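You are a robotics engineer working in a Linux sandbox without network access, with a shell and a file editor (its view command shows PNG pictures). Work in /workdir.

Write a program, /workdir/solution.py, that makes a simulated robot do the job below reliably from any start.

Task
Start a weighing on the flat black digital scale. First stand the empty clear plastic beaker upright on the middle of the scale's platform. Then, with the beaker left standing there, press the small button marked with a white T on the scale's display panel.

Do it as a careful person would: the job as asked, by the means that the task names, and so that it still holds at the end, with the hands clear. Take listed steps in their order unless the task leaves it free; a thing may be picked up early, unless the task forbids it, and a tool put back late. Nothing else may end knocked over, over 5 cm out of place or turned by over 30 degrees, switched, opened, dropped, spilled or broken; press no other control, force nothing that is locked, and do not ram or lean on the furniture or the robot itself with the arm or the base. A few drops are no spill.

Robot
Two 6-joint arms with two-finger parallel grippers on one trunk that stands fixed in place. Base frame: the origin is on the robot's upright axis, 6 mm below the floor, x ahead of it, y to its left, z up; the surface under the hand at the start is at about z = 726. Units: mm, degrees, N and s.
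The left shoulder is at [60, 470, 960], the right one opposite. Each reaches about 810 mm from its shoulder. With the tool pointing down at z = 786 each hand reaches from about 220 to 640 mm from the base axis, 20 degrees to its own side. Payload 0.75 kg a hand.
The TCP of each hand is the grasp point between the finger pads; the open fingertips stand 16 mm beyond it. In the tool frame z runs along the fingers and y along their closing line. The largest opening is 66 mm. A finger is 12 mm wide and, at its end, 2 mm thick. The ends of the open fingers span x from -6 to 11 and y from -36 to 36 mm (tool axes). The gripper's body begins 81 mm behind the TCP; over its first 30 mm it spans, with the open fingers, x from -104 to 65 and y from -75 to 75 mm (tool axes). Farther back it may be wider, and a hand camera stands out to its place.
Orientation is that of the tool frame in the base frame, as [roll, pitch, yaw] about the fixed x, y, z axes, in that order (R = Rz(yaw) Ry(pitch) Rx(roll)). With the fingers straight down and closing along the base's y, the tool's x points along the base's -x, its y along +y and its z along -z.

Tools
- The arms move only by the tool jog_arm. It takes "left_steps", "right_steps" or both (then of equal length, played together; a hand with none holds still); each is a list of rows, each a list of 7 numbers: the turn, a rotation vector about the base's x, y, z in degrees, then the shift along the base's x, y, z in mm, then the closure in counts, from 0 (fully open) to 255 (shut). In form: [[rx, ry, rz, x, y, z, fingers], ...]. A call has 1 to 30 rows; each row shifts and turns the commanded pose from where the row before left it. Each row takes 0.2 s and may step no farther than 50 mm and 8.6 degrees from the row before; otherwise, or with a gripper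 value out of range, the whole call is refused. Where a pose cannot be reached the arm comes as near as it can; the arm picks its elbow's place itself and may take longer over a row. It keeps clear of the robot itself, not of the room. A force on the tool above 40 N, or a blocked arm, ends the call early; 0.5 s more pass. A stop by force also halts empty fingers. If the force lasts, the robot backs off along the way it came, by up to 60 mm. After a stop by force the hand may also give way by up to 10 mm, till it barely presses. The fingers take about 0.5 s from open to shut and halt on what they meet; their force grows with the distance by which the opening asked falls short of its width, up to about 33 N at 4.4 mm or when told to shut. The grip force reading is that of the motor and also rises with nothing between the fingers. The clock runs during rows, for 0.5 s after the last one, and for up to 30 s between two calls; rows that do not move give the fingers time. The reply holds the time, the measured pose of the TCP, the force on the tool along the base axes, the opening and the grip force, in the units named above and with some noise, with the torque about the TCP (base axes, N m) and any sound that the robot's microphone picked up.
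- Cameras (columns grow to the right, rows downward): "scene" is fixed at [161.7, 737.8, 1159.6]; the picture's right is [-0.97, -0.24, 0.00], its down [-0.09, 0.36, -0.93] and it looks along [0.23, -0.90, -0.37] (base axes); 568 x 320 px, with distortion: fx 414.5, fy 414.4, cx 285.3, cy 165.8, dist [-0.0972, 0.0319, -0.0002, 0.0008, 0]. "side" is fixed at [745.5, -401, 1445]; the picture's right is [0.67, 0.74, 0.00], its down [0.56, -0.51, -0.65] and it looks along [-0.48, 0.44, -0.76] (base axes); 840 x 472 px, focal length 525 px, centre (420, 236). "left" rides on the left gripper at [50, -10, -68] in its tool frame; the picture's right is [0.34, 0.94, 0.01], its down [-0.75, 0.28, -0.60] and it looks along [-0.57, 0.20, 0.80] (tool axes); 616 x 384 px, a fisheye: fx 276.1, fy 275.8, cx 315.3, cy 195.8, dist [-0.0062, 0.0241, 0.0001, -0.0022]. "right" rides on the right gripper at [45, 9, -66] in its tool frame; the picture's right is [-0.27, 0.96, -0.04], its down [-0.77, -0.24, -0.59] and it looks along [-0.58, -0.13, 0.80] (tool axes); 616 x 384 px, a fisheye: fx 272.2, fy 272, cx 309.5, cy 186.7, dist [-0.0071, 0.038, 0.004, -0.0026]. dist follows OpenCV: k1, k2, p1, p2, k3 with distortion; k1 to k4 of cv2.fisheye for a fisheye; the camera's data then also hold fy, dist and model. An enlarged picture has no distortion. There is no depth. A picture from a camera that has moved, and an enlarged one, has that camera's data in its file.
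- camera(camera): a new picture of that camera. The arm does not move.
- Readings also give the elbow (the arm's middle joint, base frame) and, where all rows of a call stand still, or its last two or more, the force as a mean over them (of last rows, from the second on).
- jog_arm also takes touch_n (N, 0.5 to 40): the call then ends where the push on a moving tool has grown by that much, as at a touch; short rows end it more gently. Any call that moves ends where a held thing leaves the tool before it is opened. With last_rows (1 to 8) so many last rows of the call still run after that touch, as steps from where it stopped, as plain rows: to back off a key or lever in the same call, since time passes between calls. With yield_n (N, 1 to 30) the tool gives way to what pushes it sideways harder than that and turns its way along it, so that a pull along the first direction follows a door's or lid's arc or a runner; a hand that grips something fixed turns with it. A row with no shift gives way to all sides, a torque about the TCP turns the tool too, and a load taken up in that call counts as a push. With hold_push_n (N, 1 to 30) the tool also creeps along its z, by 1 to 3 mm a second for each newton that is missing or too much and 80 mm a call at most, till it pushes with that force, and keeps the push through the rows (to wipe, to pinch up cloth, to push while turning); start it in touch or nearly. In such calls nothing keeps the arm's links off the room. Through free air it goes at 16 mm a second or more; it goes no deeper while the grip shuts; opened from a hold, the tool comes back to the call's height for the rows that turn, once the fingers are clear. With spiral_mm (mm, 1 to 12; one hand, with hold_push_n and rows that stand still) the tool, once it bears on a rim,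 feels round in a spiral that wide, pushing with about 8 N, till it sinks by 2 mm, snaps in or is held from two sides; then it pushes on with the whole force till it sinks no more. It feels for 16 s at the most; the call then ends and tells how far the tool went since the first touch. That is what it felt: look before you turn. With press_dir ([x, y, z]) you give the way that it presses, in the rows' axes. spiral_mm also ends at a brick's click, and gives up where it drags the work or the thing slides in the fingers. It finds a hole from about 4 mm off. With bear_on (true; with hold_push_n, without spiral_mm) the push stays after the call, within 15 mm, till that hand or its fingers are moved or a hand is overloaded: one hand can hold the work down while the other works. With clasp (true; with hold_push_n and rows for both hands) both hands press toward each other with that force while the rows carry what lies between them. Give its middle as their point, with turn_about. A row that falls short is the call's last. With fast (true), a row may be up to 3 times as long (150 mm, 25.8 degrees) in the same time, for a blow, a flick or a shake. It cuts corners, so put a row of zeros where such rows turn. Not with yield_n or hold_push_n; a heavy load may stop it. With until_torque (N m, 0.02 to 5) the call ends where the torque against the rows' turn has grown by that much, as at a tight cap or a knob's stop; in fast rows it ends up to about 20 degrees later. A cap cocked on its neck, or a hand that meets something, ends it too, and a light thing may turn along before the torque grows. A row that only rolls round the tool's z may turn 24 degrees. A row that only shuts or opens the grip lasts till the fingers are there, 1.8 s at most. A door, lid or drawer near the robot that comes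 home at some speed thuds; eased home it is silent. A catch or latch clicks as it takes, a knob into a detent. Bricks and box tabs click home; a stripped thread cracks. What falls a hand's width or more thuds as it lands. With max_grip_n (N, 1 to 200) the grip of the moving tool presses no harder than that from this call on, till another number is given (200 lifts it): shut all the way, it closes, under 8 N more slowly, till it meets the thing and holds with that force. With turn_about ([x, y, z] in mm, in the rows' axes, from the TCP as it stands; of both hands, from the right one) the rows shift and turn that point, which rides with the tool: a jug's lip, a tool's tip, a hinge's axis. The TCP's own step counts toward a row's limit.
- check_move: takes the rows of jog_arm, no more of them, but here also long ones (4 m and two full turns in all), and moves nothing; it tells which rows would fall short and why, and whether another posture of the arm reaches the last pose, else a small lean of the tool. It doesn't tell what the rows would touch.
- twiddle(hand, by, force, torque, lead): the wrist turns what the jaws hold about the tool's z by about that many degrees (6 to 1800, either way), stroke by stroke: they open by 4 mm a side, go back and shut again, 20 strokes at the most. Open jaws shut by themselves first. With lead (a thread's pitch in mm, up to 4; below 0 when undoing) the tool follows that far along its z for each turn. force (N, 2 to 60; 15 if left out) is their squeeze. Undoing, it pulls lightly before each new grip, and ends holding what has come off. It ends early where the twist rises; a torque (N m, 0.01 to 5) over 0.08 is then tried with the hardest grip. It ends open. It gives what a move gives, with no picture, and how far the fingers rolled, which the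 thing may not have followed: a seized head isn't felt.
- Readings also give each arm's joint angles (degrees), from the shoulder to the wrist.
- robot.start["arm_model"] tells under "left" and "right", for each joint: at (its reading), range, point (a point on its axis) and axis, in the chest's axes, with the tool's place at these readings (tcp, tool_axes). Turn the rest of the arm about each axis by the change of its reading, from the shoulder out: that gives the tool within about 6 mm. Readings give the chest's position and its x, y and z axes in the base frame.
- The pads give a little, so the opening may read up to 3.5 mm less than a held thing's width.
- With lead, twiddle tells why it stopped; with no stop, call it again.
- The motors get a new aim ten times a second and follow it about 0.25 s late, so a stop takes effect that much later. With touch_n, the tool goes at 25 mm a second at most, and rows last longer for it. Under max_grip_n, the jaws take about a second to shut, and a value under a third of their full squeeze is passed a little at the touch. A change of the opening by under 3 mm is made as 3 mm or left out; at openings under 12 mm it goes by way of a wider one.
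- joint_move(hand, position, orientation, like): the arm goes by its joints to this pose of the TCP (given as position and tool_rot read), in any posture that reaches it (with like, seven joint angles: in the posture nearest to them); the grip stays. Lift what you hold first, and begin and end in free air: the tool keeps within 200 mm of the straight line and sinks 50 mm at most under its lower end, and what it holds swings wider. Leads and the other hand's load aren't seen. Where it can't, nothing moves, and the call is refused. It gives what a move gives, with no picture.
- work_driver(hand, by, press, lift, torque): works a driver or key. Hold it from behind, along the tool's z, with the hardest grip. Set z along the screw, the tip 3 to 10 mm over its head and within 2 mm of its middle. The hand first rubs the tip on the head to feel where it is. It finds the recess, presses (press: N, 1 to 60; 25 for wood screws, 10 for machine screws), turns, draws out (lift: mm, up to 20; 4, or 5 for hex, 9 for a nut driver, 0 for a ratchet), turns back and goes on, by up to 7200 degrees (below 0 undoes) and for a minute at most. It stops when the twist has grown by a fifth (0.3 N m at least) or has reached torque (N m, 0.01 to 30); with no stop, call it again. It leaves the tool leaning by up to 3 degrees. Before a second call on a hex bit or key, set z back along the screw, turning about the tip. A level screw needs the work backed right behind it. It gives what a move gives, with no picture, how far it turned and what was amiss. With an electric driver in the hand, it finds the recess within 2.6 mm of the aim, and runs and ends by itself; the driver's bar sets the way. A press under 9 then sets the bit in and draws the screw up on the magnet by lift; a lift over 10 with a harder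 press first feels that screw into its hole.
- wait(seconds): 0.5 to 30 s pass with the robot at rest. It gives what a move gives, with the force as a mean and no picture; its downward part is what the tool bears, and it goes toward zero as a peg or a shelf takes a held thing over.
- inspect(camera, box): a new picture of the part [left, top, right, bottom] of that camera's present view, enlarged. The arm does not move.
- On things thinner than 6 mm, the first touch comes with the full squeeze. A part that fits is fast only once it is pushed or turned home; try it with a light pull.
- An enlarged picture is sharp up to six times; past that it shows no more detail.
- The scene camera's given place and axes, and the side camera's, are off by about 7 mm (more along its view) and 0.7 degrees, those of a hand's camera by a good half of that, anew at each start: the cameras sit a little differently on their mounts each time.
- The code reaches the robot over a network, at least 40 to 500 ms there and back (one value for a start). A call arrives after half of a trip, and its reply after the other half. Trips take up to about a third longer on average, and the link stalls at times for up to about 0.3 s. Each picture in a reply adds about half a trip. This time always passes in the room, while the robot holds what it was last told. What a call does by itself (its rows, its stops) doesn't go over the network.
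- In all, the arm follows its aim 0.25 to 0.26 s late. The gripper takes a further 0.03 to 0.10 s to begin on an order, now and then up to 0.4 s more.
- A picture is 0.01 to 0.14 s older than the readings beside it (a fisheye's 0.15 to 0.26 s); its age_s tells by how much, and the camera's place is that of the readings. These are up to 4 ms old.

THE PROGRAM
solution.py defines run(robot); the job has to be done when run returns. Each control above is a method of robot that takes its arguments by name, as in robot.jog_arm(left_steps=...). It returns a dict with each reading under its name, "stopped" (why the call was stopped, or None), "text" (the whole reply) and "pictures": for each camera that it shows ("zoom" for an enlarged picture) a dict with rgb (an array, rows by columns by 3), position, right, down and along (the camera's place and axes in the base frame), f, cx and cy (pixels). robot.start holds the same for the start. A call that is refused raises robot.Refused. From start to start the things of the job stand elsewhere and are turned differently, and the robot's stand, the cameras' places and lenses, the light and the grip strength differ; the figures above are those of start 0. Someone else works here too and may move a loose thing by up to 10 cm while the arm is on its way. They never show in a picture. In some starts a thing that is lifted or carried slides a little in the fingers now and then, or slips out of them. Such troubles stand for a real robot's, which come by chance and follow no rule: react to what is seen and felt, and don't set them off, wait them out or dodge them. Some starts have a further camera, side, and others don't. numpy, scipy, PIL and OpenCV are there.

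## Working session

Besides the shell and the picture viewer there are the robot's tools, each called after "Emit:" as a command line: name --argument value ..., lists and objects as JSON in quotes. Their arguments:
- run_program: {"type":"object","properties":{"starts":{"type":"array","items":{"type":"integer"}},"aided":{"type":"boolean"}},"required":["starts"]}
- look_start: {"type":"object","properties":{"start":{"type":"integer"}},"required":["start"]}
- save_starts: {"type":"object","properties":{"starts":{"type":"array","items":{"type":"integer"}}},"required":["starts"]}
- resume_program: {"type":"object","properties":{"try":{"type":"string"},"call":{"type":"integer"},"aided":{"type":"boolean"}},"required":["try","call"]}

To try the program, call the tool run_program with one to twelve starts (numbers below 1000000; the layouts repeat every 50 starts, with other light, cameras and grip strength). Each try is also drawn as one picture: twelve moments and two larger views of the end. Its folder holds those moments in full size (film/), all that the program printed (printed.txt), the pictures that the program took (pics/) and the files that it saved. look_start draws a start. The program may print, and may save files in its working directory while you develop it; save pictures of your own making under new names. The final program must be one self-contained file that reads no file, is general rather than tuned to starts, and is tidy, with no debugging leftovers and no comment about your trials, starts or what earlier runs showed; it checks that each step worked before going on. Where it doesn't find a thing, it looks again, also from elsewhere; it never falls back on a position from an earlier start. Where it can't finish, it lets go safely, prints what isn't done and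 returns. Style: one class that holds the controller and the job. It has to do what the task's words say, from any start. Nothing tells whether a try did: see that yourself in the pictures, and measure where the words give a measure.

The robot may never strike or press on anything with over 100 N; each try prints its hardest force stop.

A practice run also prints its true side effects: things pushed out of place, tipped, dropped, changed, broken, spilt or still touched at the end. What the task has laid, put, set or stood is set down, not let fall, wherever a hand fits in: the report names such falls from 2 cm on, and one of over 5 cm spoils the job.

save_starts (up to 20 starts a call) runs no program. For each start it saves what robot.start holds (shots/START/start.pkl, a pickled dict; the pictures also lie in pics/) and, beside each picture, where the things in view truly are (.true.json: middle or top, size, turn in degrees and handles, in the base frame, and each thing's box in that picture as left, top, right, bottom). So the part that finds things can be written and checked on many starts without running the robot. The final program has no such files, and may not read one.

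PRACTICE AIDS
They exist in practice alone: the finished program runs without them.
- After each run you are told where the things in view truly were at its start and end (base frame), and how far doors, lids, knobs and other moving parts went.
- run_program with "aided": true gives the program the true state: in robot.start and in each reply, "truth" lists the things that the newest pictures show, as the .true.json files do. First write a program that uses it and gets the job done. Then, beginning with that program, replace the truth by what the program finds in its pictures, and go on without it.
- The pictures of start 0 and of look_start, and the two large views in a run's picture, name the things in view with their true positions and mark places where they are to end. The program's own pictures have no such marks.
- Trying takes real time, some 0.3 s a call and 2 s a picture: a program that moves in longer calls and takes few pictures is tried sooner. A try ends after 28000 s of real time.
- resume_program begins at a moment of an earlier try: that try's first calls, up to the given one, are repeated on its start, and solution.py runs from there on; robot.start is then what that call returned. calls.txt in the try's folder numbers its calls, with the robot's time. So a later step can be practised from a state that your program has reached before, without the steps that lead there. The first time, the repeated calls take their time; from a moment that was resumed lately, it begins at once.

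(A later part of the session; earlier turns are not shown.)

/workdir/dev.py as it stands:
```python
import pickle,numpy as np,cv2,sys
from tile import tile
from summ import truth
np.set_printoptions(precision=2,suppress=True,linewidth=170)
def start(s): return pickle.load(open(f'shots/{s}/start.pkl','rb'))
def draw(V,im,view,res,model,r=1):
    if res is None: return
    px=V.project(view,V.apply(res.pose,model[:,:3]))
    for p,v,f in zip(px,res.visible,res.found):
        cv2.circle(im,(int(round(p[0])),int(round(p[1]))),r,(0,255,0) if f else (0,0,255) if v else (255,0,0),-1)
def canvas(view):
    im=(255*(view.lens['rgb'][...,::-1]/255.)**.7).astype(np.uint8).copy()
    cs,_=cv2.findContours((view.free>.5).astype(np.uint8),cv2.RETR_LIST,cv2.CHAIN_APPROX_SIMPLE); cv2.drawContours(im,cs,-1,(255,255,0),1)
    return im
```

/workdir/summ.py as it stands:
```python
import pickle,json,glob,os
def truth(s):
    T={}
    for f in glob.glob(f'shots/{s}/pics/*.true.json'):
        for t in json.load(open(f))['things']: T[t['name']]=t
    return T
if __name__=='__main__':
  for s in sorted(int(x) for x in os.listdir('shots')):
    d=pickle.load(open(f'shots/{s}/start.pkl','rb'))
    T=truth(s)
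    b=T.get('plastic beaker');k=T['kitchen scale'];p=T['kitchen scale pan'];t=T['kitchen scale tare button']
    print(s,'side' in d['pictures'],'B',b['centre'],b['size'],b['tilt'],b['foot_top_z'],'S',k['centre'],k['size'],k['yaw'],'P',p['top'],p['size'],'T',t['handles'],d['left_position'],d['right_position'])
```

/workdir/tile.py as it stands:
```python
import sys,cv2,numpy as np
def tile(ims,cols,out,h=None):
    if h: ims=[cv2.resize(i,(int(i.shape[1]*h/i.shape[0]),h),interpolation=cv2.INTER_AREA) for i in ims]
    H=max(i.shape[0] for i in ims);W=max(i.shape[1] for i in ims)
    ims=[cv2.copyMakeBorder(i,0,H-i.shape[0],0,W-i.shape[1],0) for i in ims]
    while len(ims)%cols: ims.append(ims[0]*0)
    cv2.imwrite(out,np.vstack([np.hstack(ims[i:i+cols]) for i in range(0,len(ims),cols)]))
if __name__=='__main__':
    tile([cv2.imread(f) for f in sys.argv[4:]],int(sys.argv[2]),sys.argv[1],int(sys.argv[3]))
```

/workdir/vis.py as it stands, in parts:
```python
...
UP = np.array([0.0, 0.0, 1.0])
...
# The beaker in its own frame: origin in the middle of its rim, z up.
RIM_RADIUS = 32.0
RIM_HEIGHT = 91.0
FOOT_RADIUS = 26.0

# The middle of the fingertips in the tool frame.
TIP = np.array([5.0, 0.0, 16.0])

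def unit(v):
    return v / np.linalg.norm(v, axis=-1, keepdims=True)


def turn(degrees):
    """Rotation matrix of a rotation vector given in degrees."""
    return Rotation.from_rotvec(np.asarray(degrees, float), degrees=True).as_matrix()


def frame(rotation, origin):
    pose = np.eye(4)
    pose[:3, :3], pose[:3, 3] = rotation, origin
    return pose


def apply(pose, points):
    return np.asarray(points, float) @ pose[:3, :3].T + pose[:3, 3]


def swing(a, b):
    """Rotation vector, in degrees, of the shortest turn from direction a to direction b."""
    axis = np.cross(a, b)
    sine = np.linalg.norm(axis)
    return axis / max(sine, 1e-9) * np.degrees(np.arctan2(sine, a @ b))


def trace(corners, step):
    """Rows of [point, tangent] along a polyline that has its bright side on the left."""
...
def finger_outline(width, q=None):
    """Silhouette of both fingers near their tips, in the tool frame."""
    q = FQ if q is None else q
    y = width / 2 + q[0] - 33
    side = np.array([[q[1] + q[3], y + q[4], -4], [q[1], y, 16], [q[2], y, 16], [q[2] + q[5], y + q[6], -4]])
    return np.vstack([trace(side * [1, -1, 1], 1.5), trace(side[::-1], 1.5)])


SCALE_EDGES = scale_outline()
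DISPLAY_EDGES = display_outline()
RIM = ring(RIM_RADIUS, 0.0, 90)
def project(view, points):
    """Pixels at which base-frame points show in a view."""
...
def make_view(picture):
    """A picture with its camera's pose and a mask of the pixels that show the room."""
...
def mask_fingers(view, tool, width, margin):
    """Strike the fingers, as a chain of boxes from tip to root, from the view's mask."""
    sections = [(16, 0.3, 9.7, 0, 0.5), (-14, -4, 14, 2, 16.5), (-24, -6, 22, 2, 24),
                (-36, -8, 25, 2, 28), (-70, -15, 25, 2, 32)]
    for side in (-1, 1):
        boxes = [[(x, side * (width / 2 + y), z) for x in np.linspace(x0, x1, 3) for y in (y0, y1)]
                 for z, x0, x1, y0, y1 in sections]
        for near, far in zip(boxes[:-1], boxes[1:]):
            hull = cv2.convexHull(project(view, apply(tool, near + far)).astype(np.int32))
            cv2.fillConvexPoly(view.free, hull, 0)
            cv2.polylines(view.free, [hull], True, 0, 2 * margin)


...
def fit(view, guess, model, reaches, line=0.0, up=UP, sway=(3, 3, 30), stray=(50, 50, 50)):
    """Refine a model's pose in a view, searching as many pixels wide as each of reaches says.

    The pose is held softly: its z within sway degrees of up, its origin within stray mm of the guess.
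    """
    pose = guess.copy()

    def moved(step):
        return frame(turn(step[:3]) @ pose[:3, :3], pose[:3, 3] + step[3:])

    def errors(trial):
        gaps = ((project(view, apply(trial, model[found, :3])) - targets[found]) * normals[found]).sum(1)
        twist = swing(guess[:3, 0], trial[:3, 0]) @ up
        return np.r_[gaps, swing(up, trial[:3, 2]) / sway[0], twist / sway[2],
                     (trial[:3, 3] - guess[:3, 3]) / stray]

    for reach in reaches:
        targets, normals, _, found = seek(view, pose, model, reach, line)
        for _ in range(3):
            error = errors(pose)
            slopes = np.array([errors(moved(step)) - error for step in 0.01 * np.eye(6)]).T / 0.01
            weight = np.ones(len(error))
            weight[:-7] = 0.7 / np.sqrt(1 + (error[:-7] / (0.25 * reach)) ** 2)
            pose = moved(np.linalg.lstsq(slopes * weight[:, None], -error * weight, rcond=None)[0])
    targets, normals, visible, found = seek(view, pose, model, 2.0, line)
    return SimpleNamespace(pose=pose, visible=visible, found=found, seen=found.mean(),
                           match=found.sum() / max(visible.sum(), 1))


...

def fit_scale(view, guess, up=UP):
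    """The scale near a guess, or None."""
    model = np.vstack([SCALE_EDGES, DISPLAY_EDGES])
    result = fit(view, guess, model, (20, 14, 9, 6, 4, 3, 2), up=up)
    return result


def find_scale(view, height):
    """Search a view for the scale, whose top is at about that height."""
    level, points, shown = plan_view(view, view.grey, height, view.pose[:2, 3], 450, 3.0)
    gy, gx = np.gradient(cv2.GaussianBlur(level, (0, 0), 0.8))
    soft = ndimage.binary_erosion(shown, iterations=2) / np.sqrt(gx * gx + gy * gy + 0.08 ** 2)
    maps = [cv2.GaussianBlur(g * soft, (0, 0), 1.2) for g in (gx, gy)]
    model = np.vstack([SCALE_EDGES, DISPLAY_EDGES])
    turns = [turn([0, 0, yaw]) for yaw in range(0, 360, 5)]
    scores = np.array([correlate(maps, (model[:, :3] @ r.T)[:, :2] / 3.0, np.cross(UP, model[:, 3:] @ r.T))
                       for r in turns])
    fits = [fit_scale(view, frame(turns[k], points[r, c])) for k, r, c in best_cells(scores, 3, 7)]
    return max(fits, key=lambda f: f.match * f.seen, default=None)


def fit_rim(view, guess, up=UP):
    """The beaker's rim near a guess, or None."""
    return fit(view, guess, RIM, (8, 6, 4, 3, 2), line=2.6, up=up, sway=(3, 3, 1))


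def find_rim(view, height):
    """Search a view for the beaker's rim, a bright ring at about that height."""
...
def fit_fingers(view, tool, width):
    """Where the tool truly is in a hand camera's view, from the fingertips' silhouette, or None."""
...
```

```bash
cd /workdir; python3 - <<'E'
s=open('vis.py').read()
a=s.index('FQ = ['); b=s.index('SCALE_EDGES = ')
s=s[:a]+'''def finger_outline(width):
    """Silhouette of both fingers near their tips, in the tool frame."""
    side = np.array([[12.5, 11.1, -4], [9.2, 0, 16], [-1.2, 0, 16], [-8.0, 1.8, -4]]) + [0, width / 2, 0]
    return np.vstack([trace(side * [1, -1, 1], 1.5), trace(side[::-1], 1.5)])


'''+s[b:]
s=s.replace("TIP = np.array([5.0, 0.0, 16.0])","TIP = np.array([4.0, 0.0, 16.0])")
s=s.replace("""[(16, 0.3, 9.7, 0, 0.5), (-14, -4, 14, 2, 16.5), (-24, -6, 22, 2, 24),
                (-36, -8, 25, 2, 28), (-70, -15, 25, 2, 32)]""","""[(16, -1.2, 9.2, 0, 0.5), (-18, -13, 15, 3, 19), (-28, -16, 24, 4, 24),
                (-40, -20, 28, 5, 28), (-70, -30, 28, 5, 34)]""")
open('vis.py','w').write(s)
E
cat > m5.py <<'E'
from dev import *
import vis as V, time
from vis import *
ims={'left':[],'right':[]}
for s in range(38):
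  T=truth(s); d=start(s)
  for hand in ('left','right'):
    v=make_view(d['pictures'][hand]); t0=time.time()
    tool=frame(Rotation.from_euler('xyz',d[hand+'_tool_rot'],degrees=True).as_matrix(),d[hand+'_position'])
    f=fit_fingers(v,tool,66); v.pose=tool@np.linalg.inv(f.pose)@v.pose
    mask_fingers(v,tool,66,4)
    sc=find_scale(v,738); t1=time.time(); rim=find_rim(v,811); t2=time.time()
    S=np.array(T['kitchen scale']['centre'])+[0,0,9]; B=np.array(T['plastic beaker']['centre'])+[0,0,45]
    print(s,hand[0],'F %.2f'%f.seen,'S %.2f %.2f'%(sc.match,sc.seen),(sc.pose[:3,3]-S).round(),swing(UP,sc.pose[:3,2])[:2].round(1),'%.1f'%(np.degrees(np.arctan2(sc.pose[1,0],sc.pose[0,0]))-T['kitchen scale']['yaw']),'| B %.2f %.2f'%(rim.match,rim.seen),(rim.pose[:3,3]-B).round(),swing(UP,rim.pose[:3,2])[:2].round(1))
    im=canvas(v); draw(V,im,v,sc,np.vstack([SCALE_EDGES,DISPLAY_EDGES])); draw(V,im,v,rim,RIM); ims[hand].append(im)
print(t1-t0,t2-t1)
tile(ims['left'][:6]+ims['right'][:3],3,'pics/t.png')
E
time python3 m5.py
```

```text
0 l F 1.00 S 0.86 0.55 [-2. 23.  2.] [-0.3 -0. ] -0.4 | B 1.00 1.00 [-1.  4. 10.] [ 1.4 -0. ]
0 r F 0.71 S 1.00 0.89 [-3.  3. -1.] [1.4 1.5] -2.4 | B 0.21 0.19 [ -75. -526.   80.] [-0.4 -0.4]
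1 l F 0.99 S 0.88 0.63 [-4.  3. 17.] [-1.9 -1.1] -2.1 | B 1.00 1.00 [ -1. -10.  11.] [-0.3 -0.8]
1 r F 0.94 S 1.00 0.71 [8. 9. 5.] [-0.2 -1.2] 1.1 | B 1.00 0.42 [-10. -23.  32.] [ 0.3 -0.2]
2 l F 0.97 S 0.90 0.63 [-18.  13.  20.] [-0.7  2.6] 1.5 | B 1.00 1.00 [-18.  -4.   3.] [-1.3  2.7]
2 r F 0.60 S 0.97 0.57 [-5. 15. 17.] [-0.4 -0.5] 3.4 | B 0.53 0.53 [  -9.   75. -124.] [ 0.2 -0.8]
3 l F 1.00 S 0.87 0.59 [-9. 25.  7.] [2.  0.1] -2.1 | B 0.99 0.99 [-1.  7. 11.] [ 1.6 -0.5]
3 r F 0.61 S 0.99 0.79 [ 4. 17.  1.] [ 1.2 -0.9] 3.0 | B 0.64 0.32 [ 26.  85. -45.] [-0.5 -0.3]
4 l F 0.96 S 0.86 0.48 [ -6.  -4. -21.] [2.  0.1] -4.6 | B 1.00 1.00 [1. 3. 9.] [ 2.5 -1.3]
4 r F 0.69 S 0.75 0.61 [ -3. -28. -10.] [-3.2 -1.6] 177.6 | B 0.11 0.11 [-274. -684.  -31.] [0.1 0. ]
5 l F 0.97 S 0.46 0.16 [-12. -22.  -2.] [0. 0.] 273.6 | B 1.00 1.00 [-7. -5. 10.] [-1.6  1. ]
5 r F 0.94 S 0.63 0.42 [ 5. -2. -2.] [-0.7 -0.6] 180.0 | B 1.00 0.46 [ 2. -7.  2.] [-0.  -0.9]
6 l F 1.00 S 0.85 0.56 [-3. 15.  5.] [-1.5 -0.4] -3.3 | B 1.00 0.77 [-1.  0. 11.] [ 0.9 -0.8]
6 r F 0.64 S 1.00 0.85 [-2.  5.  1.] [0.2 1. ] 0.6 | B 0.25 0.16 [  97. -278.  -74.] [-0.1  0.5]
7 l F 0.90 S 0.81 0.63 [-8. 10. 14.] [-3.4  3.9] 2.8 | B 1.00 1.00 [-15.  -4.  10.] [-1.2  1.6]
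7 r F 0.93 S 0.84 0.61 [ 269. -370.   -2.] [2.  0.3] 221.7 | B 0.17 0.17 [ 326. -501.  -51.] [-0.2  0.2]
8 l F 0.99 S 0.83 0.56 [-2. -3. 12.] [-1.8  2.5] -3.6 | B 1.00 1.00 [-2. -9. 12.] [-0.7 -0.5]
8 r F 1.00 S 0.72 0.64 [ 190. -367.   -3.] [10.2  5.1] 220.7 | B 0.63 0.37 [ 113. -579.   52.] [0.7 0.1]
9 l F 1.00 S 0.78 0.51 [20. 17. -0.] [-1.1  1.8] 0.9 | B 1.00 1.00 [ 0.  5. 10.] [ 1.1 -1.4]
9 r F 0.75 S 1.00 0.44 [ 1. -7. -4.] [0.7 1.7] -2.6 | B 0.34 0.34 [ 270. -630.  -89.] [2.3 2.1]
10 l F 0.94 S 0.83 0.62 [ 5. 27.  1.] [-2.5  2.4] 3.0 | B 1.00 0.93 [-3. 13.  8.] [0.3 1. ]
10 r F 0.96 S 0.99 0.77 [-9. -7. -7.] [-1.6  0.1] 4.6 | B 1.00 1.00 [-24. -18.  -2.] [-1.8 -0.5]
11 l F 0.97 S 0.82 0.48 [ 0. 21. 25.] [ 2.4 -1.9] 2.9 | B 1.00 0.69 [ 1. -2. 10.] [ 0.2 -1.6]
11 r F 0.61 S 1.00 0.80 [  8. -10.  -9.] [-3.1 -0.9] 3.1 | B 1.00 0.58 [ -2.  -6. -21.] [-0.2 -0.5]
12 l F 1.00 S 0.89 0.64 [-17.   8.  21.] [-1.8  2.8] 0.7 | B 1.00 1.00 [-16.  -7.   2.] [-2.1  2.7]
12 r F 0.75 S 0.99 0.82 [-2. -6. -4.] [-0.2  2.3] -1.8 | B 0.11 0.11 [ 179. -471.   24.] [-0.5 -0.2]
13 l F 1.00 S 0.85 0.68 [12. 26.  4.] [-1.4  1.4] 2.7 | B 1.00 1.00 [ 1. 12. 10.] [ 1.  -0.8]
13 r F 0.86 S 0.77 0.51 [ 224. -408.   -9.] [6.6 3.8] 219.0 | B 0.18 0.18 [ 380. -320.  -38.] [ 0. -0.]
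14 l F 1.00 S 0.84 0.49 [-17.  -8.  29.] [-0.8 -0.7] -5.0 | B 1.00 1.00 [  5. -24.  17.] [-1.  -1.6]
14 r F 0.61 S 1.00 0.89 [-11. -20. -13.] [-1.1  3.5] -0.7 | B 0.83 0.83 [ -8. -33.  -2.] [-1.2  0.8]
15 l F 0.99 S 0.87 0.59 [-5. 20. 11.] [-0.5  0.3] -1.0 | B 1.00 0.86 [-4.  4.  9.] [ 0.7 -0.2]
15 r F 0.64 S 0.92 0.51 [ 13. -11.   2.] [-1.9 -3.3] -0.2 | B 0.29 0.29 [ 256. -596.  -65.] [-0.4 -0.5]
16 l F 0.99 S 0.85 0.58 [ -4. -14.  35.] [-1.2 -1.2] -1.0 | B 1.00 1.00 [ -5. -24.  15.] [-2.6 -1.3]
16 r F 0.90 S 0.72 0.43 [ 228. -356.   18.] [0.3 1.7] 172.1 | B 0.51 0.51 [ 294. -473.  -40.] [-1.   4.6]
17 l F 0.97 S 0.87 0.61 [ 1. 12.  3.] [0.1 3.7] 1.9 | B 1.00 1.00 [-6.  1.  9.] [0.  0.2]
17 r F 0.60 S 1.00 0.87 [ 3. -5. -5.] [-1.3 -0.3] 1.2 | B 1.00 0.52 [ -8. -15.   0.] [-0.3 -0.4]
18 l F 0.97 S 0.86 0.63 [18. 22. -6.] [ 1.  -0.9] 0.4 | B 1.00 0.78 [ 7.  6. 16.] [ 2.6 -2.4]
18 r F 0.93 S 1.00 0.79 [ -2. -14.  -5.] [-1.8  1.2] 3.2 | B 1.00 1.00 [-18. -19.  -4.] [-1.6  0.6]
19 l F 1.00 S 0.91 0.61 [ 0. 12. 21.] [-0.  -1.4] -1.8 | B 1.00 1.00 [ 2. -5. 13.] [ 0.  -1.4]
19 r F 0.69 S 1.00 0.49 [5. 5. 2.] [ 1.5 -0.9] -0.9 | B 0.54 0.54 [ 330. -588.  -64.] [-0.5  1.2]
20 l F 1.00 S 0.84 0.68 [14. 32.  6.] [-3.7  1.3] 4.3 | B 1.00 1.00 [-4. 15. 12.] [ 0.7 -0. ]
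20 r F 1.00 S 0.93 0.66 [  6. -15. -15.] [-2.4  0. ] -0.4 | B 0.39 0.39 [ 441. -588.  -71.] [0.4 2.2]
21 l F 1.00 S 0.86 0.62 [-7. 13.  9.] [-0.3  1.1] -1.3 | B 1.00 1.00 [-5.  2. 11.] [0.5 0.7]
21 r F 0.74 S 0.99 0.71 [ -1. -22.  -7.] [-1.7  2.6] -3.7 | B 1.00 0.84 [ 12. -23.  -5.] [-1.6  1.5]
22 l F 0.97 S 0.85 0.71 [-8.  9.  4.] [-4.  -0.4] -4.3 | B 1.00 1.00 [-0. -2. 12.] [ 1.  -0.3]
22 r F 1.00 S 0.81 0.59 [ 247. -392.    2.] [1.4 0.9] 207.6 | B 0.23 0.23 [  26. -605.  -52.] [-0.2  1.7]
23 l F 1.00 S 0.78 0.41 [  2. -16.   2.] [-0.9 -0.5] -2.7 | B 1.00 1.00 [ -1. -12.  12.] [-0.6 -1.8]
23 r F 0.65 S 0.97 0.79 [  3. -12.  -7.] [-0.6  0.8] -0.7 | B 0.33 0.26 [ 198. -509.  -38.] [0.4 0.1]
24 l F 1.00 S 0.83 0.46 [-10.  15.  12.] [-0.1 -2.3] -2.1 | B 1.00 1.00 [-2. -4.  9.] [ 0.9 -1.7]
24 r F 0.67 S 1.00 0.88 [-1. -5. -3.] [0.1 1.3] -1.7 | B 1.00 0.49 [  1. -14.   9.] [0.4 0.2]
25 l F 0.96 S 0.82 0.28 [ 1. 10. 22.] [-2.2 -1.1] 2.3 | B 1.00 1.00 [ -6. -10.   5.] [-1.8 -0.4]
25 r F 0.68 S 0.98 0.66 [-1.  7. 18.] [2.4 3.6] -6.4 | B 0.69 0.54 [ -18. -678.   26.] [ 1.5 -0.9]
26 l F 0.96 S 0.79 0.49 [-26.  27.  24.] [ 1.6 -1. ] 2.3 | B 1.00 0.42 [ -9.   6. -16.] [-0.1  0.1]
26 r F 1.00 S 0.78 0.67 [ 182. -399.    7.] [10.   3.4] 228.2 | B 0.30 0.30 [  66. -643.    0.] [ 0.1 -0.3]
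27 l F 1.00 S 0.80 0.44 [-10.   9.  -4.] [-2.2 -0.8] -3.5 | B 1.00 1.00 [ 3. -3.  9.] [ 1.1 -0.7]
27 r F 0.78 S 0.97 0.87 [ -6. -15. -13.] [-0.7  3.3] -2.4 | B 0.98 0.68 [  8. -18.  -9.] [-0.6  1.4]
28 l F 1.00 S 0.85 0.49 [-10.  13.   1.] [-0.1  0.1] -3.1 | B 1.00 1.00 [-1. -2. 10.] [ 1.5 -0.8]
28 r F 0.60 S 0.98 0.81 [  5. -25. -11.] [-3.4  0.9] 0.1 | B 0.98 0.62 [  6. -10. -35.] [-0.3  1.1]
29 l F 1.00 S 0.42 0.36 [-18. -33. -38.] [ 2.4 -0.6] 270.6 | B 1.00 1.00 [-8. -2.  7.] [-0.9  1.9]
29 r F 0.92 S 0.97 0.83 [11.  9.  5.] [-0.  -1.8] 1.5 | B 1.00 0.40 [-14. -14.  23.] [ 0.2 -0.8]
30 l F 1.00 S 0.71 0.53 [-26.  34.  39.] [ 2.7 -2.7] 5.0 | B 1.00 1.00 [-15.   0.   6.] [-0.6  1.6]
30 r F 0.85 S 1.00 0.57 [17. -1. 15.] [-3.6 -3.9] 5.8 | B 1.00 0.50 [  1.  27. -49.] [-0. -1.]
31 l F 0.97 S 0.72 0.45 [-17.   6.   4.] [-1.7  1.6] -6.0 | B 1.00 1.00 [ -0. -10.  11.] [ 0.9 -0.4]
31 r F 0.61 S 0.81 0.60 [-19.  -7. -10.] [-0.1 -0.4] 180.9 | B 0.29 0.24 [ 184. -641.  -53.] [0.5 0. ]
32 l F 1.00 S 0.89 0.48 [-8. 21. 15.] [2.9 0.8] 2.6 | B 1.00 0.30 [1. 4. 1.] [-0.1 -0.8]
32 r F 0.82 S 0.98 0.79 [-7. -2. -4.] [-0.9  2.1] 0.2 | B 1.00 0.52 [-13. -14.  10.] [0. 0.]
33 l F 0.99 S 0.82 0.48 [ 3. 12.  0.] [ 2.6 -0.7] -1.3 | B 1.00 1.00 [ 2.  2. 12.] [ 1.7 -1. ]
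33 r F 0.62 S 0.99 0.89 [ 10. -12.  -5.] [ 0.1 -0.2] -3.6 | B 0.23 0.23 [ 121. -215.  -75.] [-0.2  0.6]
34 l F 0.86 S 0.85 0.60 [-17.  -1.  24.] [-2.1  3.4] 2.3 | B 1.00 1.00 [-18. -13.   7.] [-2.9  2. ]
34 r F 0.64 S 1.00 0.84 [ 9. -1. -1.] [-1.5 -1.6] 0.9 | B 1.00 1.00 [ 1. -9.  4.] [-0.7 -2.1]
35 l F 1.00 S 0.88 0.57 [ 9.  4. 21.] [ 0.7 -2.7] -0.4 | B 1.00 1.00 [  4. -10.  15.] [-0.  -2.6]
35 r F 0.62 S 0.99 0.72 [-1. -7. -5.] [-2.1 -0.8] 6.2 | B 0.79 0.34 [-37. -27.   2.] [-0.3  0.2]
36 l F 0.99 S 0.85 0.68 [-16.   1.   6.] [-3.8  3.5] -5.0 | B 0.99 0.99 [-8. -3. 10.] [-0.8  0.5]
36 r F 0.68 S 1.00 0.88 [ 20. -32.  -4.] [-4.1 -1.3] -2.4 | B 1.00 1.00 [ 20. -31.  -9.] [-3.3 -1.6]
37 l F 1.00 S 0.83 0.46 [-11.  10.  30.] [-1.3  0.7] 4.6 | B 1.00 1.00 [-9. -6. 14.] [-2.6  1.3]
37 r F 0.96 S 1.00 0.76 [1. 8. 2.] [1.4 0.4] -0.2 | B 1.00 0.71 [-2. -5. 20.] [ 0.7 -0.1]
0.6363568305969238 1.5770750045776367
real	3m11.267s
user	3m6.627s
sys	0m4.758s
```

View /workdir/pics/t.png

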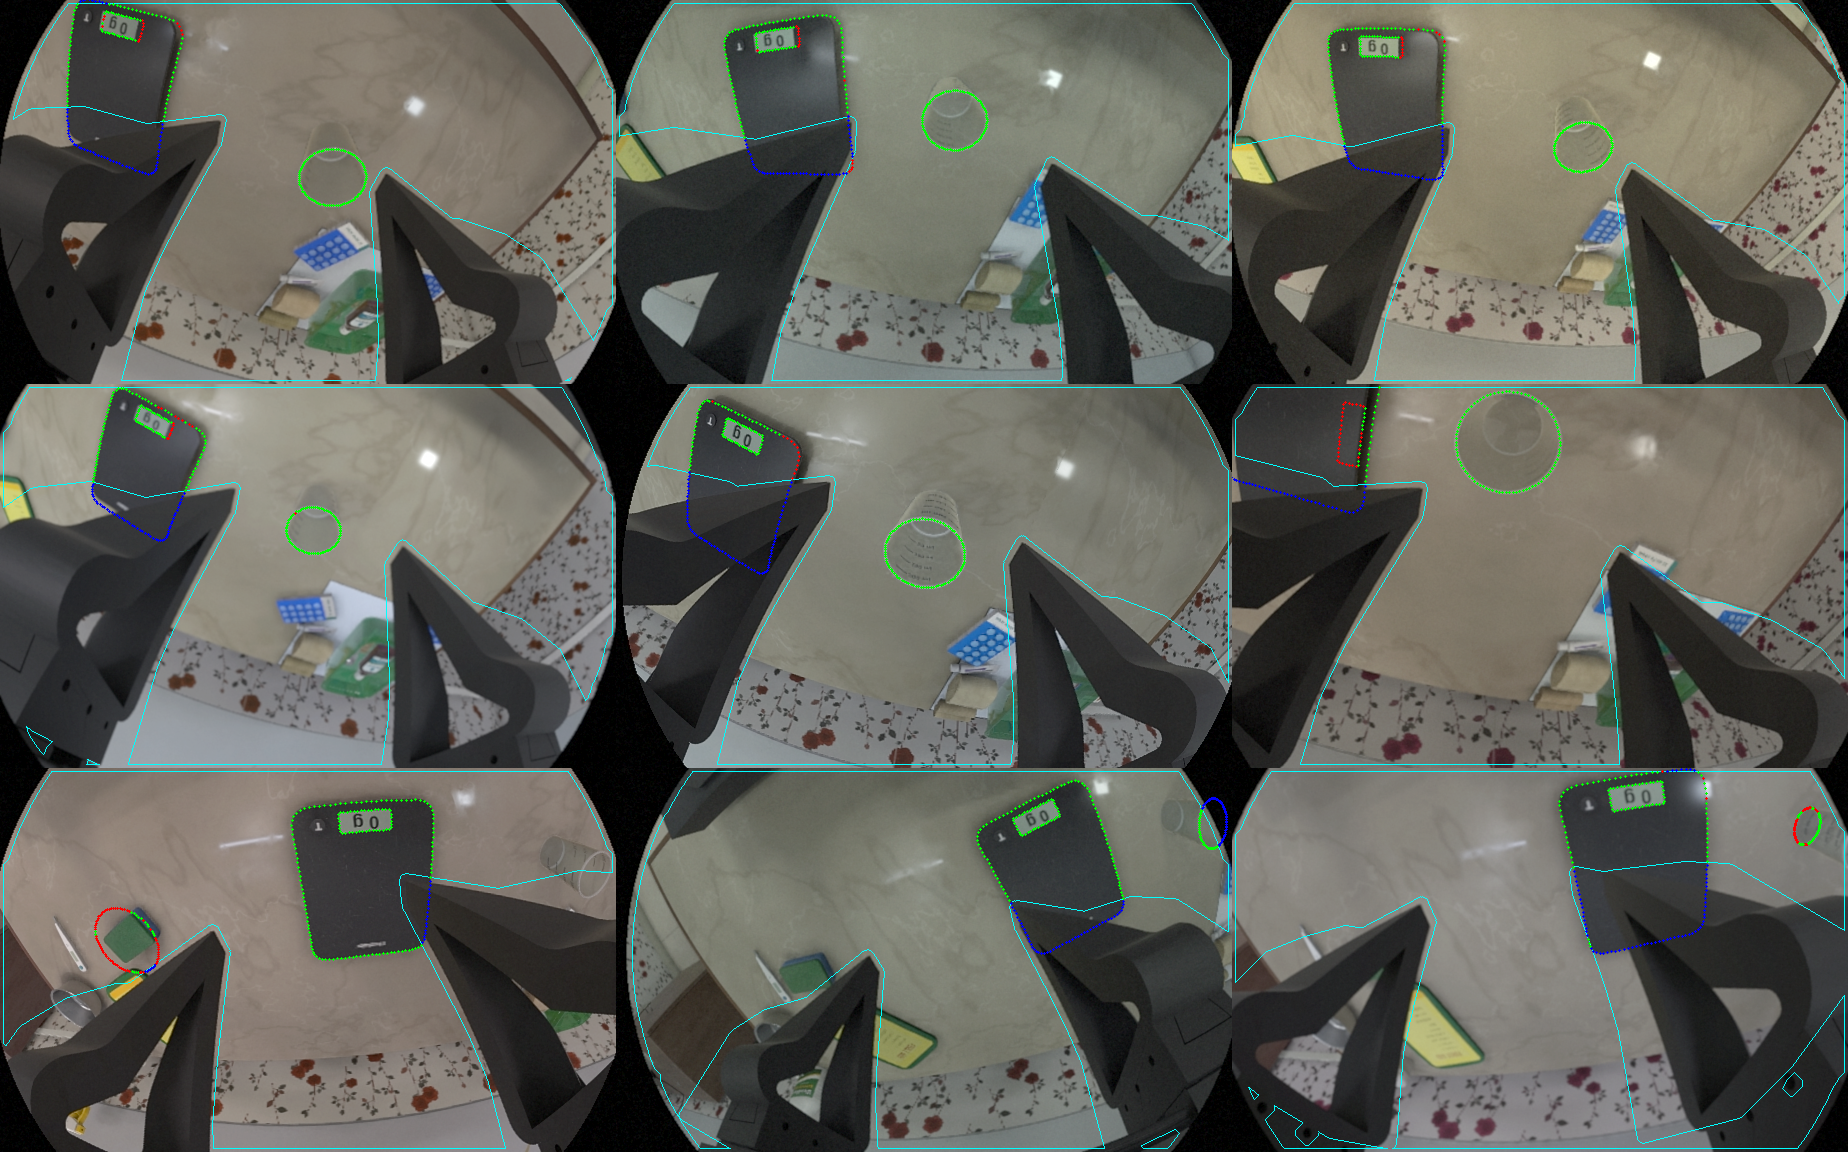

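```bash
cd /workdir; cat > m6.py <<'E'
from dev import *
from vis import *
for cam in ('side','scene'):
  out=[]
  for s in range(38):
    T=truth(s); d=start(s); v=make_view(d['pictures'][cam]); B=np.array(T['plastic beaker']['centre'])+[0,0,45]
    fs=[fit_rim(v,frame(np.eye(3),B+a*v.pose[:3,0]+b*v.pose[:3,1])) for a in (-10,0,10) for b in (-10,0,10)]
    r=max(fs,key=lambda f:f.seen); e=v.pose[:3,3]
    if r.seen>.9: out.append([32*np.linalg.norm(B-e)/np.linalg.norm(r.pose[:3,3]-e),*(r.pose[:3,3]-B)])
  print(cam,len(out),np.mean(out,0),np.std(out,0))
for s in range(38):
    T=truth(s);B=np.array(T['plastic beaker']['centre'][:2]);G=np.array(T['kitchen scale pan']['top'][:2])
    print(s,[int(max(np.linalg.norm(B-h),np.linalg.norm(G-h))) for h in ([60,470],[60,-470])],end='; ')
E
python3 m6.py
```

```text
side 37 [32.99  2.82 -8.24 19.  ] [ 0.18  9.93 13.95  6.89]
scene 33 [32.69  2.23  7.7   6.83] [ 0.48  9.54 12.55  6.45]
0 [740, 776]; 1 [750, 636]; 2 [754, 708]; 3 [696, 826]; 4 [673, 832]; 5 [708, 671]; 6 [682, 749]; 7 [707, 637]; 8 [717, 598]; 9 [729, 722]; 10 [716, 601]; 11 [723, 678]; 12 [699, 771]; 13 [674, 676]; 14 [690, 796]; 15 [692, 766]; 16 [732, 635]; 17 [687, 711]; 18 [706, 689]; 19 [689, 761]; 20 [719, 664]; 21 [702, 668]; 22 [660, 661]; 23 [720, 692]; 24 [746, 735]; 25 [765, 677]; 26 [754, 594]; 27 [721, 756]; 28 [735, 764]; 29 [719, 767]; 30 [718, 808]; 31 [710, 836]; 32 [780, 608]; 33 [717, 726]; 34 [694, 627]; 35 [689, 756]; 36 [636, 699]; 37 [692, 612]; 
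```

```bash
cd /workdir; python3 - <<'E'
s=open('vis.py').read()
s=s.replace("RIM_RADIUS = 32.0","RIM_RADIUS = 33.0").replace("FOOT_RADIUS = 26.0","FOOT_RADIUS = 27.5")
a=s.index('def fit_scale'); b=s.index('def find_scale')
s=s[:a]+'''def fit_scale(view, guess, reaches=(20, 14, 9, 6, 4, 3, 2)):
    """The scale near a guess. Edges whose side wall faces the camera are left out."""
    eye = apply(np.linalg.inv(guess), view.pose[:3, 3])
    facing = (unit(eye - SCALE_EDGES[:, :3]) * np.cross(UP, SCALE_EDGES[:, 3:])).sum(1)
    model = np.vstack([DISPLAY_EDGES, SCALE_EDGES[facing < 0.3]])
    result = fit(view, guess, model, reaches)
    result.display = result.found[:len(DISPLAY_EDGES)].mean()
    return result


'''+s[b:]
s=s.replace("return SimpleNamespace(pose=pose, visible","return SimpleNamespace(pose=pose, model=model, visible")
open('vis.py','w').write(s)
E
cat > ctl.py <<'E'


SIDES = {"left": 1.0, "right": -1.0}


class Base:
    def __init__(self, robot):
        self.robot = robot
        self.state = robot.start
        self.mount = {hand: np.eye(4) for hand in SIDES}
        self.opening = {hand: 66.0 for hand in SIDES}
        self.shoulder = {h: np.array([60.0, 470 * s, 960]) for h, s in SIDES.items()}
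        self.log = []
        self.truth = {}
        self.note(robot.start)

    def note(self, reply):
        for t in reply.get("truth", []):
            self.truth[t["name"]] = t

    def tool(self, hand):
        return frame(Rotation.from_euler("xyz", self.state[hand + "_tool_rot"], degrees=True).as_matrix(),
                     self.state[hand + "_position"])

    def jog(self, hand, rows, **options):
        closure = round(255 * (1 - self.opening[hand] / 66))
        for i in range(0, len(rows), 30):
            self.state = self.robot.jog_arm(**{hand + "_steps": [[*map(float, r), closure] for r in rows[i:i + 30]]}, **options)
            self.note(self.state)
            if self.state["stopped"]:
                print("STOP", self.state["stopped"])
                return False
        return True

    def bearing(self, hand, point):
        d = point - self.shoulder[hand]
        return np.degrees(np.arctan2(d[1], d[0]))

    def split(self, hand, pose):
        lean = swing(-UP, pose[:3, 2])
        back = turn(-lean) @ -pose[:3, 0]
        out = self.bearing(hand, pose[:3, 3])
        return np.r_[lean, out + (np.degrees(np.arctan2(back[1], back[0])) - out - 90 * SIDES[hand] + 180) % 360 - 180 + 90 * SIDES[hand], pose[:3, 3]]

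    def move(self, hand, target, step=20.0, **options):
        a, b = self.split(hand, self.tool(hand)), self.split(hand, target)
        d = b - a
        n = int(max(np.linalg.norm(d[4:]) / step, (np.linalg.norm(d[:3]) + abs(d[3])) / 7.5)) + 1
        turns = [Rotation.from_matrix(turn(p[:3]) @ turn(UP * p[3])) for p in np.linspace(a, b, n + 1)]
        return self.jog(hand, [np.r_[(q * p.inv()).as_rotvec(degrees=True), d[4:] / n] for p, q in zip(turns, turns[1:])], **options)

    def shift(self, hand, d, step=10.0, **options):
        n = int(np.linalg.norm(d) / step) + 1
        return self.jog(hand, [np.r_[0, 0, 0, np.asarray(d) / n]] * n, **options)

    def grip(self, hand, width, **options):
        self.opening[hand] = width
        self.jog(hand, [np.zeros(6)] * 3, **options)

    def look(self, hand, tag=""):
        reply = self.robot.camera(camera=hand)
        self.note(reply)
        picture = reply["pictures"][hand]
        self.log.append(dict(tag=tag, hand=hand, picture=picture, state={k: v for k, v in self.state.items() if k != "pictures"}, truth=dict(self.truth), mount=self.mount[hand]))
        return self.hand_view(hand, picture)

    def hand_view(self, hand, picture):
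        view, tool = make_view(picture), self.tool(hand)
        width = self.state[hand + "_width"]
        if np.array_equal(self.mount[hand], np.eye(4)) and width > 60:
            f = fit_fingers(view, tool, width)
            if f.seen > 0.85:
                self.mount[hand] = np.linalg.inv(f.pose) @ tool
                print("mount", hand, self.mount[hand][:3, 3].round(1))
        view.pose = tool @ self.mount[hand] @ np.linalg.inv(tool) @ view.pose
        mask_fingers(view, tool, width, 4)
        return view

    def attitude(self, hand, point, tilt):
        ahead = turn(UP * (self.bearing(hand, point) - 12 * SIDES[hand]))
        return ahead @ turn([0, -tilt, 0]) @ np.diag([1.0, -1.0, -1.0])
E
cat > e1.py <<'E'


def run(robot):
    import pickle
    np.set_printoptions(precision=1,suppress=True,linewidth=170)
    j=Base(robot); h='left'
    def rep(tag,target=None):
        t=j.tool(h); b=j.truth['plastic beaker']
        print(tag,t[:3,3],'' if target is None else ('err',t[:3,3]-target[:3,3],Rotation.from_matrix(t[:3,:3]@target[:3,:3].T).as_rotvec(degrees=True)),'F',j.state[h+'_force'],'w',j.state[h+'_width'],j.state[h+'_grasp_force'],'B',b['centre'],b['tilt'],b['foot_top_z'])
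    v=j.hand_view(h,robot.start['pictures'][h]); rim=find_rim(v,811).pose
    try:
      for tilt,depth in ((20,18),(35,15),(50,12)):
        R=j.attitude(h,rim[:3,3],tilt)
        ahead=unit(np.cross(UP,R[:,1]))
        def pinch(rise):
            tip=rim[:3,3]+SIDES[h]*31*R[:,1]+ahead*(0.5*(depth+4)*np.tan(np.radians(tilt+10)))+UP*(rise-depth)
            return frame(R,tip-R@TIP)
        for rise in (110,45,45,0,0):
            if rise<100: j.opening[h]=36
            T=pinch(rise); j.move(h,T,20 if rise>100 else 8)
            v=j.look(h,'rise%d'%rise); f=find_rim(v,rim[2,3]); rep('rise %d'%rise,T)
            print('   rim',f.match,f.seen,f.pose[:3,3],swing(UP,f.pose[:3,2]),j.state[h+'_joint angles'])
            if f.match>.8: rim=f.pose
        j.grip(h,0,max_grip_n=15); v=j.look(h,'shut'); rep('shut')
        j.shift(h,UP*45); v=j.look(h,'lift'); rep('lift')
        for cam in ('side','scene'):
            u=project(make_view(robot.start['pictures'][cam]),np.array(j.truth['plastic beaker']['centre'])+UP*30)
            robot.inspect(camera=cam,box=[int(u[0]-100),int(u[1]-60),int(u[0]+100),int(u[1]+60)])
        j.shift(h,-UP*42,4); v=j.look(h,'down'); rep('down')
        j.grip(h,36); j.shift(h,UP*80); v=j.look(h,'up'); rep('up')
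        rim=find_rim(v,rim[2,3]).pose
    finally:
        pickle.dump(j.log,open('log.pkl','wb'))
E
cat vis.py ctl.py e1.py > solution.py
```

```text
(no output)
```

Emit:
run_program --starts '[2]' --aided true

```text
start 2: the program ran to its end; ended at 93 s after 63 calls; force stops 0; side effects: none; picture: runs/004_start2/film.png
truly, at the start (base frame, mm): plastic beaker middle [445.0, 125.0, 765.0], turned 158.0 degrees; kitchen scale pan top [490.0, -150.0, 737.0], turned -89.0 degrees; kitchen scale tare button middle [387.0, -207.0, 738.0], slid to -0.0 (shut 0.0, open 2.0); kitchen scale middle [472.0, -150.0, 728.0], turned -89.0 degrees; sponge middle [513.0, -584.0, 733.0]
truly, at the end (base frame, mm): plastic beaker middle [483.0, 83.0, 765.0], turned 125.0 degrees; kitchen scale pan top [490.0, -150.0, 737.0], turned -89.0 degrees; kitchen scale tare button middle [387.0, -207.0, 738.0], slid to -0.0 (shut 0.0, open 2.0); kitchen scale middle [472.0, -150.0, 728.0], turned -89.0 degrees; plaster pack middle [643.0, 257.0, 725.0], turned -97.0 degrees; tablet strip middle [654.0, 255.0, 733.0], turned -97.0 degrees; tube cap middle [724.0, 223.0, 730.0], turned 3.0 degrees; ointment tube middle [722.0, 262.0, 725.0], turned 3.0 degrees; antiseptic bottle middle [672.0, 399.0, 735.0], turned -3.0 degrees; crepe bandage middle [774.0, 269.0, 741.0]; sponge middle [513.0, -584.0, 733.0]; bottle cap middle [674.0, 442.0, 734.0], turned -3.0 degrees; cut tablet strip middle [706.0, 426.0, 725.0], turned -93.0 degrees
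truly, parts that move: kitchen scale tare button slides from 0 (shut) to 2 (open) mm: -0 at the start, -0 to -0 on the way, -0 at the end
 1.0 0.6777777777777778 [462.1 124.2 810.7] [-2.1  1.7  0. ] [41.7, 30.4, 0.0, 106.4, 37.3, 11.6, 133.5]
rise 0 [435.9 107.7 806.1] ('err', array([ 0.5, -0.5, -0.4]), array([ 0.3, -0.3,  0. ])) F [-10.1, 7.8, 4.5] w 35.9 0.1 B [456.0, 116.0, 765.0] 0 [719.0, 811.0]
   rim 1.0 0.7 [462.1 124.3 811.4] [-1.9  1.9  0. ] [41.4, 30.5, 0.0, 106.1, 36.7, 11.1, 133.6]
shut [437.6 107.6 807.2]  F [-6.3, 4.4, 5.7] w 5.9 14.5 B [457.0, 115.0, 766.0] 2 [719.0, 813.0]
lift [435.3 110.6 832.4]  F [-1.6, 1.5, -10.2] w 5.7 13.6 B [455.0, 118.0, 791.0] 0 [745.0, 838.0]
down [440.2 106.  814.2]  F [2.6, -2.2, 4.5] w 5.7 13.7 B [460.0, 112.0, 772.0] 3 [724.0, 821.0]
up [436.7 110.8 871.7]  F [-1.9, 0.6, -7.9] w 35.6 0.0 B [465.0, 107.0, 765.0] 0 [719.0, 811.0]
rise 110 [446.3  91.2 919.5] ('err', array([ 4.5, -3.9,  2.9]), array([ 0. , -0.5,  0.1])) F [12.4, -8.7, -5.7] w 35.6 0.0 B [465.0, 107.0, 765.0] 0 [719.0, 811.0]
   rim 1.0 0.4888888888888889 [467.4 110.6 813.5] [-0.1  0.   0. ] [41.2, 18.0, 0.0, 108.8, 68.7, 9.6, 103.4]
rise 45 [443.6  93.1 874.3] ('err', array([ 1.6,  0.3, 20.6]), array([-1.4, -1.6,  0.6])) F [1.6, -2.4, 4.7] w 35.6 0.0 B [465.0, 107.0, 765.0] 0 [719.0, 811.0]
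   rim 1.0 0.37777777777777777 [473.2 113.4 815.6] [ 0.   0.1 -0. ] [41.3, 23.3, 0.0, 112.6, 130.4, 11.5, 41.6]
rise 45 [442.9  98.1 851.5] ('err', array([-4.9,  2.4, -4.4]), array([ 0.3,  0.6, -0.2])) F [-9.9, 5.9, 4.4] w 35.6 0.2 B [465.0, 107.0, 765.0] 0 [719.0, 811.0]
   rim 1.0 0.6666666666666666 [474.1 114.  814.6] [-2.2  0.9  0. ] [40.4, 25.8, 0.0, 112.2, 123.1, 12.0, 47.9]
rise 0 [447.9  95.9 811.4] ('err', array([-0.7, -0.4,  1.6]), array([ 0.1,  0.2, -0. ])) F [-7.6, 6.2, 7.2] w 35.6 0.1 B [465.0, 107.0, 765.0] 0 [719.0, 811.0]
   rim 1.0 0.6666666666666666 [476.3 117.  814.7] [-2.9  1.   0. ] [40.3, 32.3, 0.0, 111.2, 141.2, 16.0, 29.3]
rise 0 [451.3  97.7 810.7] ('err', array([ 0.4, -1.5,  0.8]), array([-0. ,  0.1, -0.1])) F [-9.0, 5.8, 7.0] w 35.6 0.0 B [465.0, 107.0, 765.0] 0 [719.0, 811.0]
   rim 1.0 0.6777777777777778 [476.4 116.7 814.9] [-2.9  1.1  0. ] [39.8, 32.7, 0.0, 110.9, 140.2, 16.4, 29.8]
shut [454.2  98.  811.7]  F [-6.0, 6.2, 5.6] w 10.5 13.4 B [464.0, 107.0, 766.0] 2 [718.0, 814.0]
lift [451.5 100.  836.5]  F [5.1, -5.4, -9.5] w 4.3 14.7 B [473.0, 98.0, 789.0] 12 [737.0, 842.0]
down [454.   97.5 816.8]  F [-1.7, 0.3, 7.9] w 4.3 14.3 B [476.0, 93.0, 770.0] 14 [717.0, 823.0]
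up [449.3 100.  873.5]  F [-0.2, 0.4, -6.3] w 36.2 0.0 B [483.0, 83.0, 765.0] 0 [719.0, 811.0]
```

```bash
cd /workdir; head -17 runs/004_start2/printed.txt | cut -c1-200; cd runs/004_start2/pics; L=($(ls 0*_left.png)); Z=($(ls *_zoom.png)); cd -; P=runs/004_start2/pics; python3 tile.py pics/t.png 4 300 $P/${L[3]} $P/${L[7]} $P/${Z[0]} $P/${Z[1]} $P/${L[14]} $P/${L[16]} $P/${Z[2]} $P/${Z[3]} $P/${L[23]} $P/${L[25]} $P/${Z[4]} $P/${Z[5]}
```

```text
mount left [-2.1  2.3  2.9]
rise 110 [401.2 109.7 901.4] ('err', array([-2.4,  1.2, -9.1]), array([ 3.3,  1.2, -0.2])) F [11.6, -12.3, -1.6] w 65.9 0.0 B [445.0, 125.0, 765.0] 0 [719.0, 811.0]
   rim 0.961038961038961 0.8222222222222222 [440.8 127.6 809.6] [-1.2  2.1  0. ] [45.8, 21.7, 0.0, 92.7, 2.4, 49.1, 169.2]
rise 45 [414.2 111.3 867.9] ('err', array([ 0.5, -0.9, 17.6]), array([-1.4, -1.2,  0.3])) F [1.9, -2.3, 5.8] w 35.9 0.2 B [445.0, 125.0, 765.0] 0 [719.0, 811.0]
   rim 1.0 0.7444444444444445 [444.6 129.2 810.4] [-1.4  1.7  0. ] [43.8, 23.8, 0.0, 97.9, 6.5, 37.0, 164.6]
rise 45 [415.8 116.1 848.5] ('err', array([-1.8,  2.3, -2.6]), array([-0.2,  0.3,  0.2])) F [-11.2, 8.1, 0.7] w 35.9 0.1 B [445.0, 125.0, 765.0] 0 [719.0, 811.0]
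   rim 1.0 0.7666666666666667 [445.2 129.6 810.8] [-1.3  1.9  0. ] [43.1, 26.2, 0.0, 97.7, 7.2, 36.8, 163.3]
rise 0 [420.9 113.1 809.7] ('err', array([ 2.7, -1.1,  3.3]), array([-0.1, -0.2,  0.2])) F [2.1, -1.6, 5.2] w 35.9 0.1 B [445.0, 125.0, 765.0] 0 [719.0, 811.0]
   rim 1.0 0.6888888888888889 [447.5 131.5 810.8] [-1.6  2.4  0. ] [43.1, 31.2, 0.0, 97.7, 7.5, 31.4, 162.5]
rise 0 [420.8 114.5 807. ] ('err', array([ 0.3, -1.5,  0.5]), array([-0.1, -0.2,  0.1])) F [1.7, -2.6, 6.1] w 35.9 0.1 B [445.0, 125.0, 765.0] 0 [719.0, 811.0]
   rim 1.0 0.6888888888888889 [447.4 131.7 810.3] [-1.5  2.3  0. ] [43.0, 31.4, 0.0, 98.0, 7.8, 30.9, 162.0]
shut [420.3 115.5 805.2]  F [-1.0, 1.3, 4.4] w 3.8 16.9 B [449.0, 123.0, 768.0] 6 [717.0, 818.0]
lift [415.2 120.2 828.5]  F [-0.9, 1.7, -9.4] w 5.1 0.4 B [446.0, 127.0, 790.0] 7 [739.0, 841.0]
down [420.7 115.7 809.7]  F [1.9, -2.1, 5.8] w 3.0 14.6 B [451.0, 120.0, 771.0] 8 [720.0, 821.0]
up [417.1 118.9 867.5]  F [-0.4, 0.5, -8.4] w 35.9 0.2 B [456.0, 116.0, 765.0] 0 [719.0, 811.0]
rise 110 [432.4 100.7 919.9] ('err', array([ 3.4, -2.6,  3.3]), array([ 0.1, -0.3,  0.1])) F [11.5, -11.8, -2.1] w 35.9 0.0 B [456.0, 116.0, 765.0] 0 [719.0, 811.0]
   rim 1.0 0.6333333333333333 [454.9 118.9 811.2] [-0.   0.3  0. ] [42.5, 17.7, 0.0, 101.0, 13.2, 27.2, 159.0]
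/workdir
```

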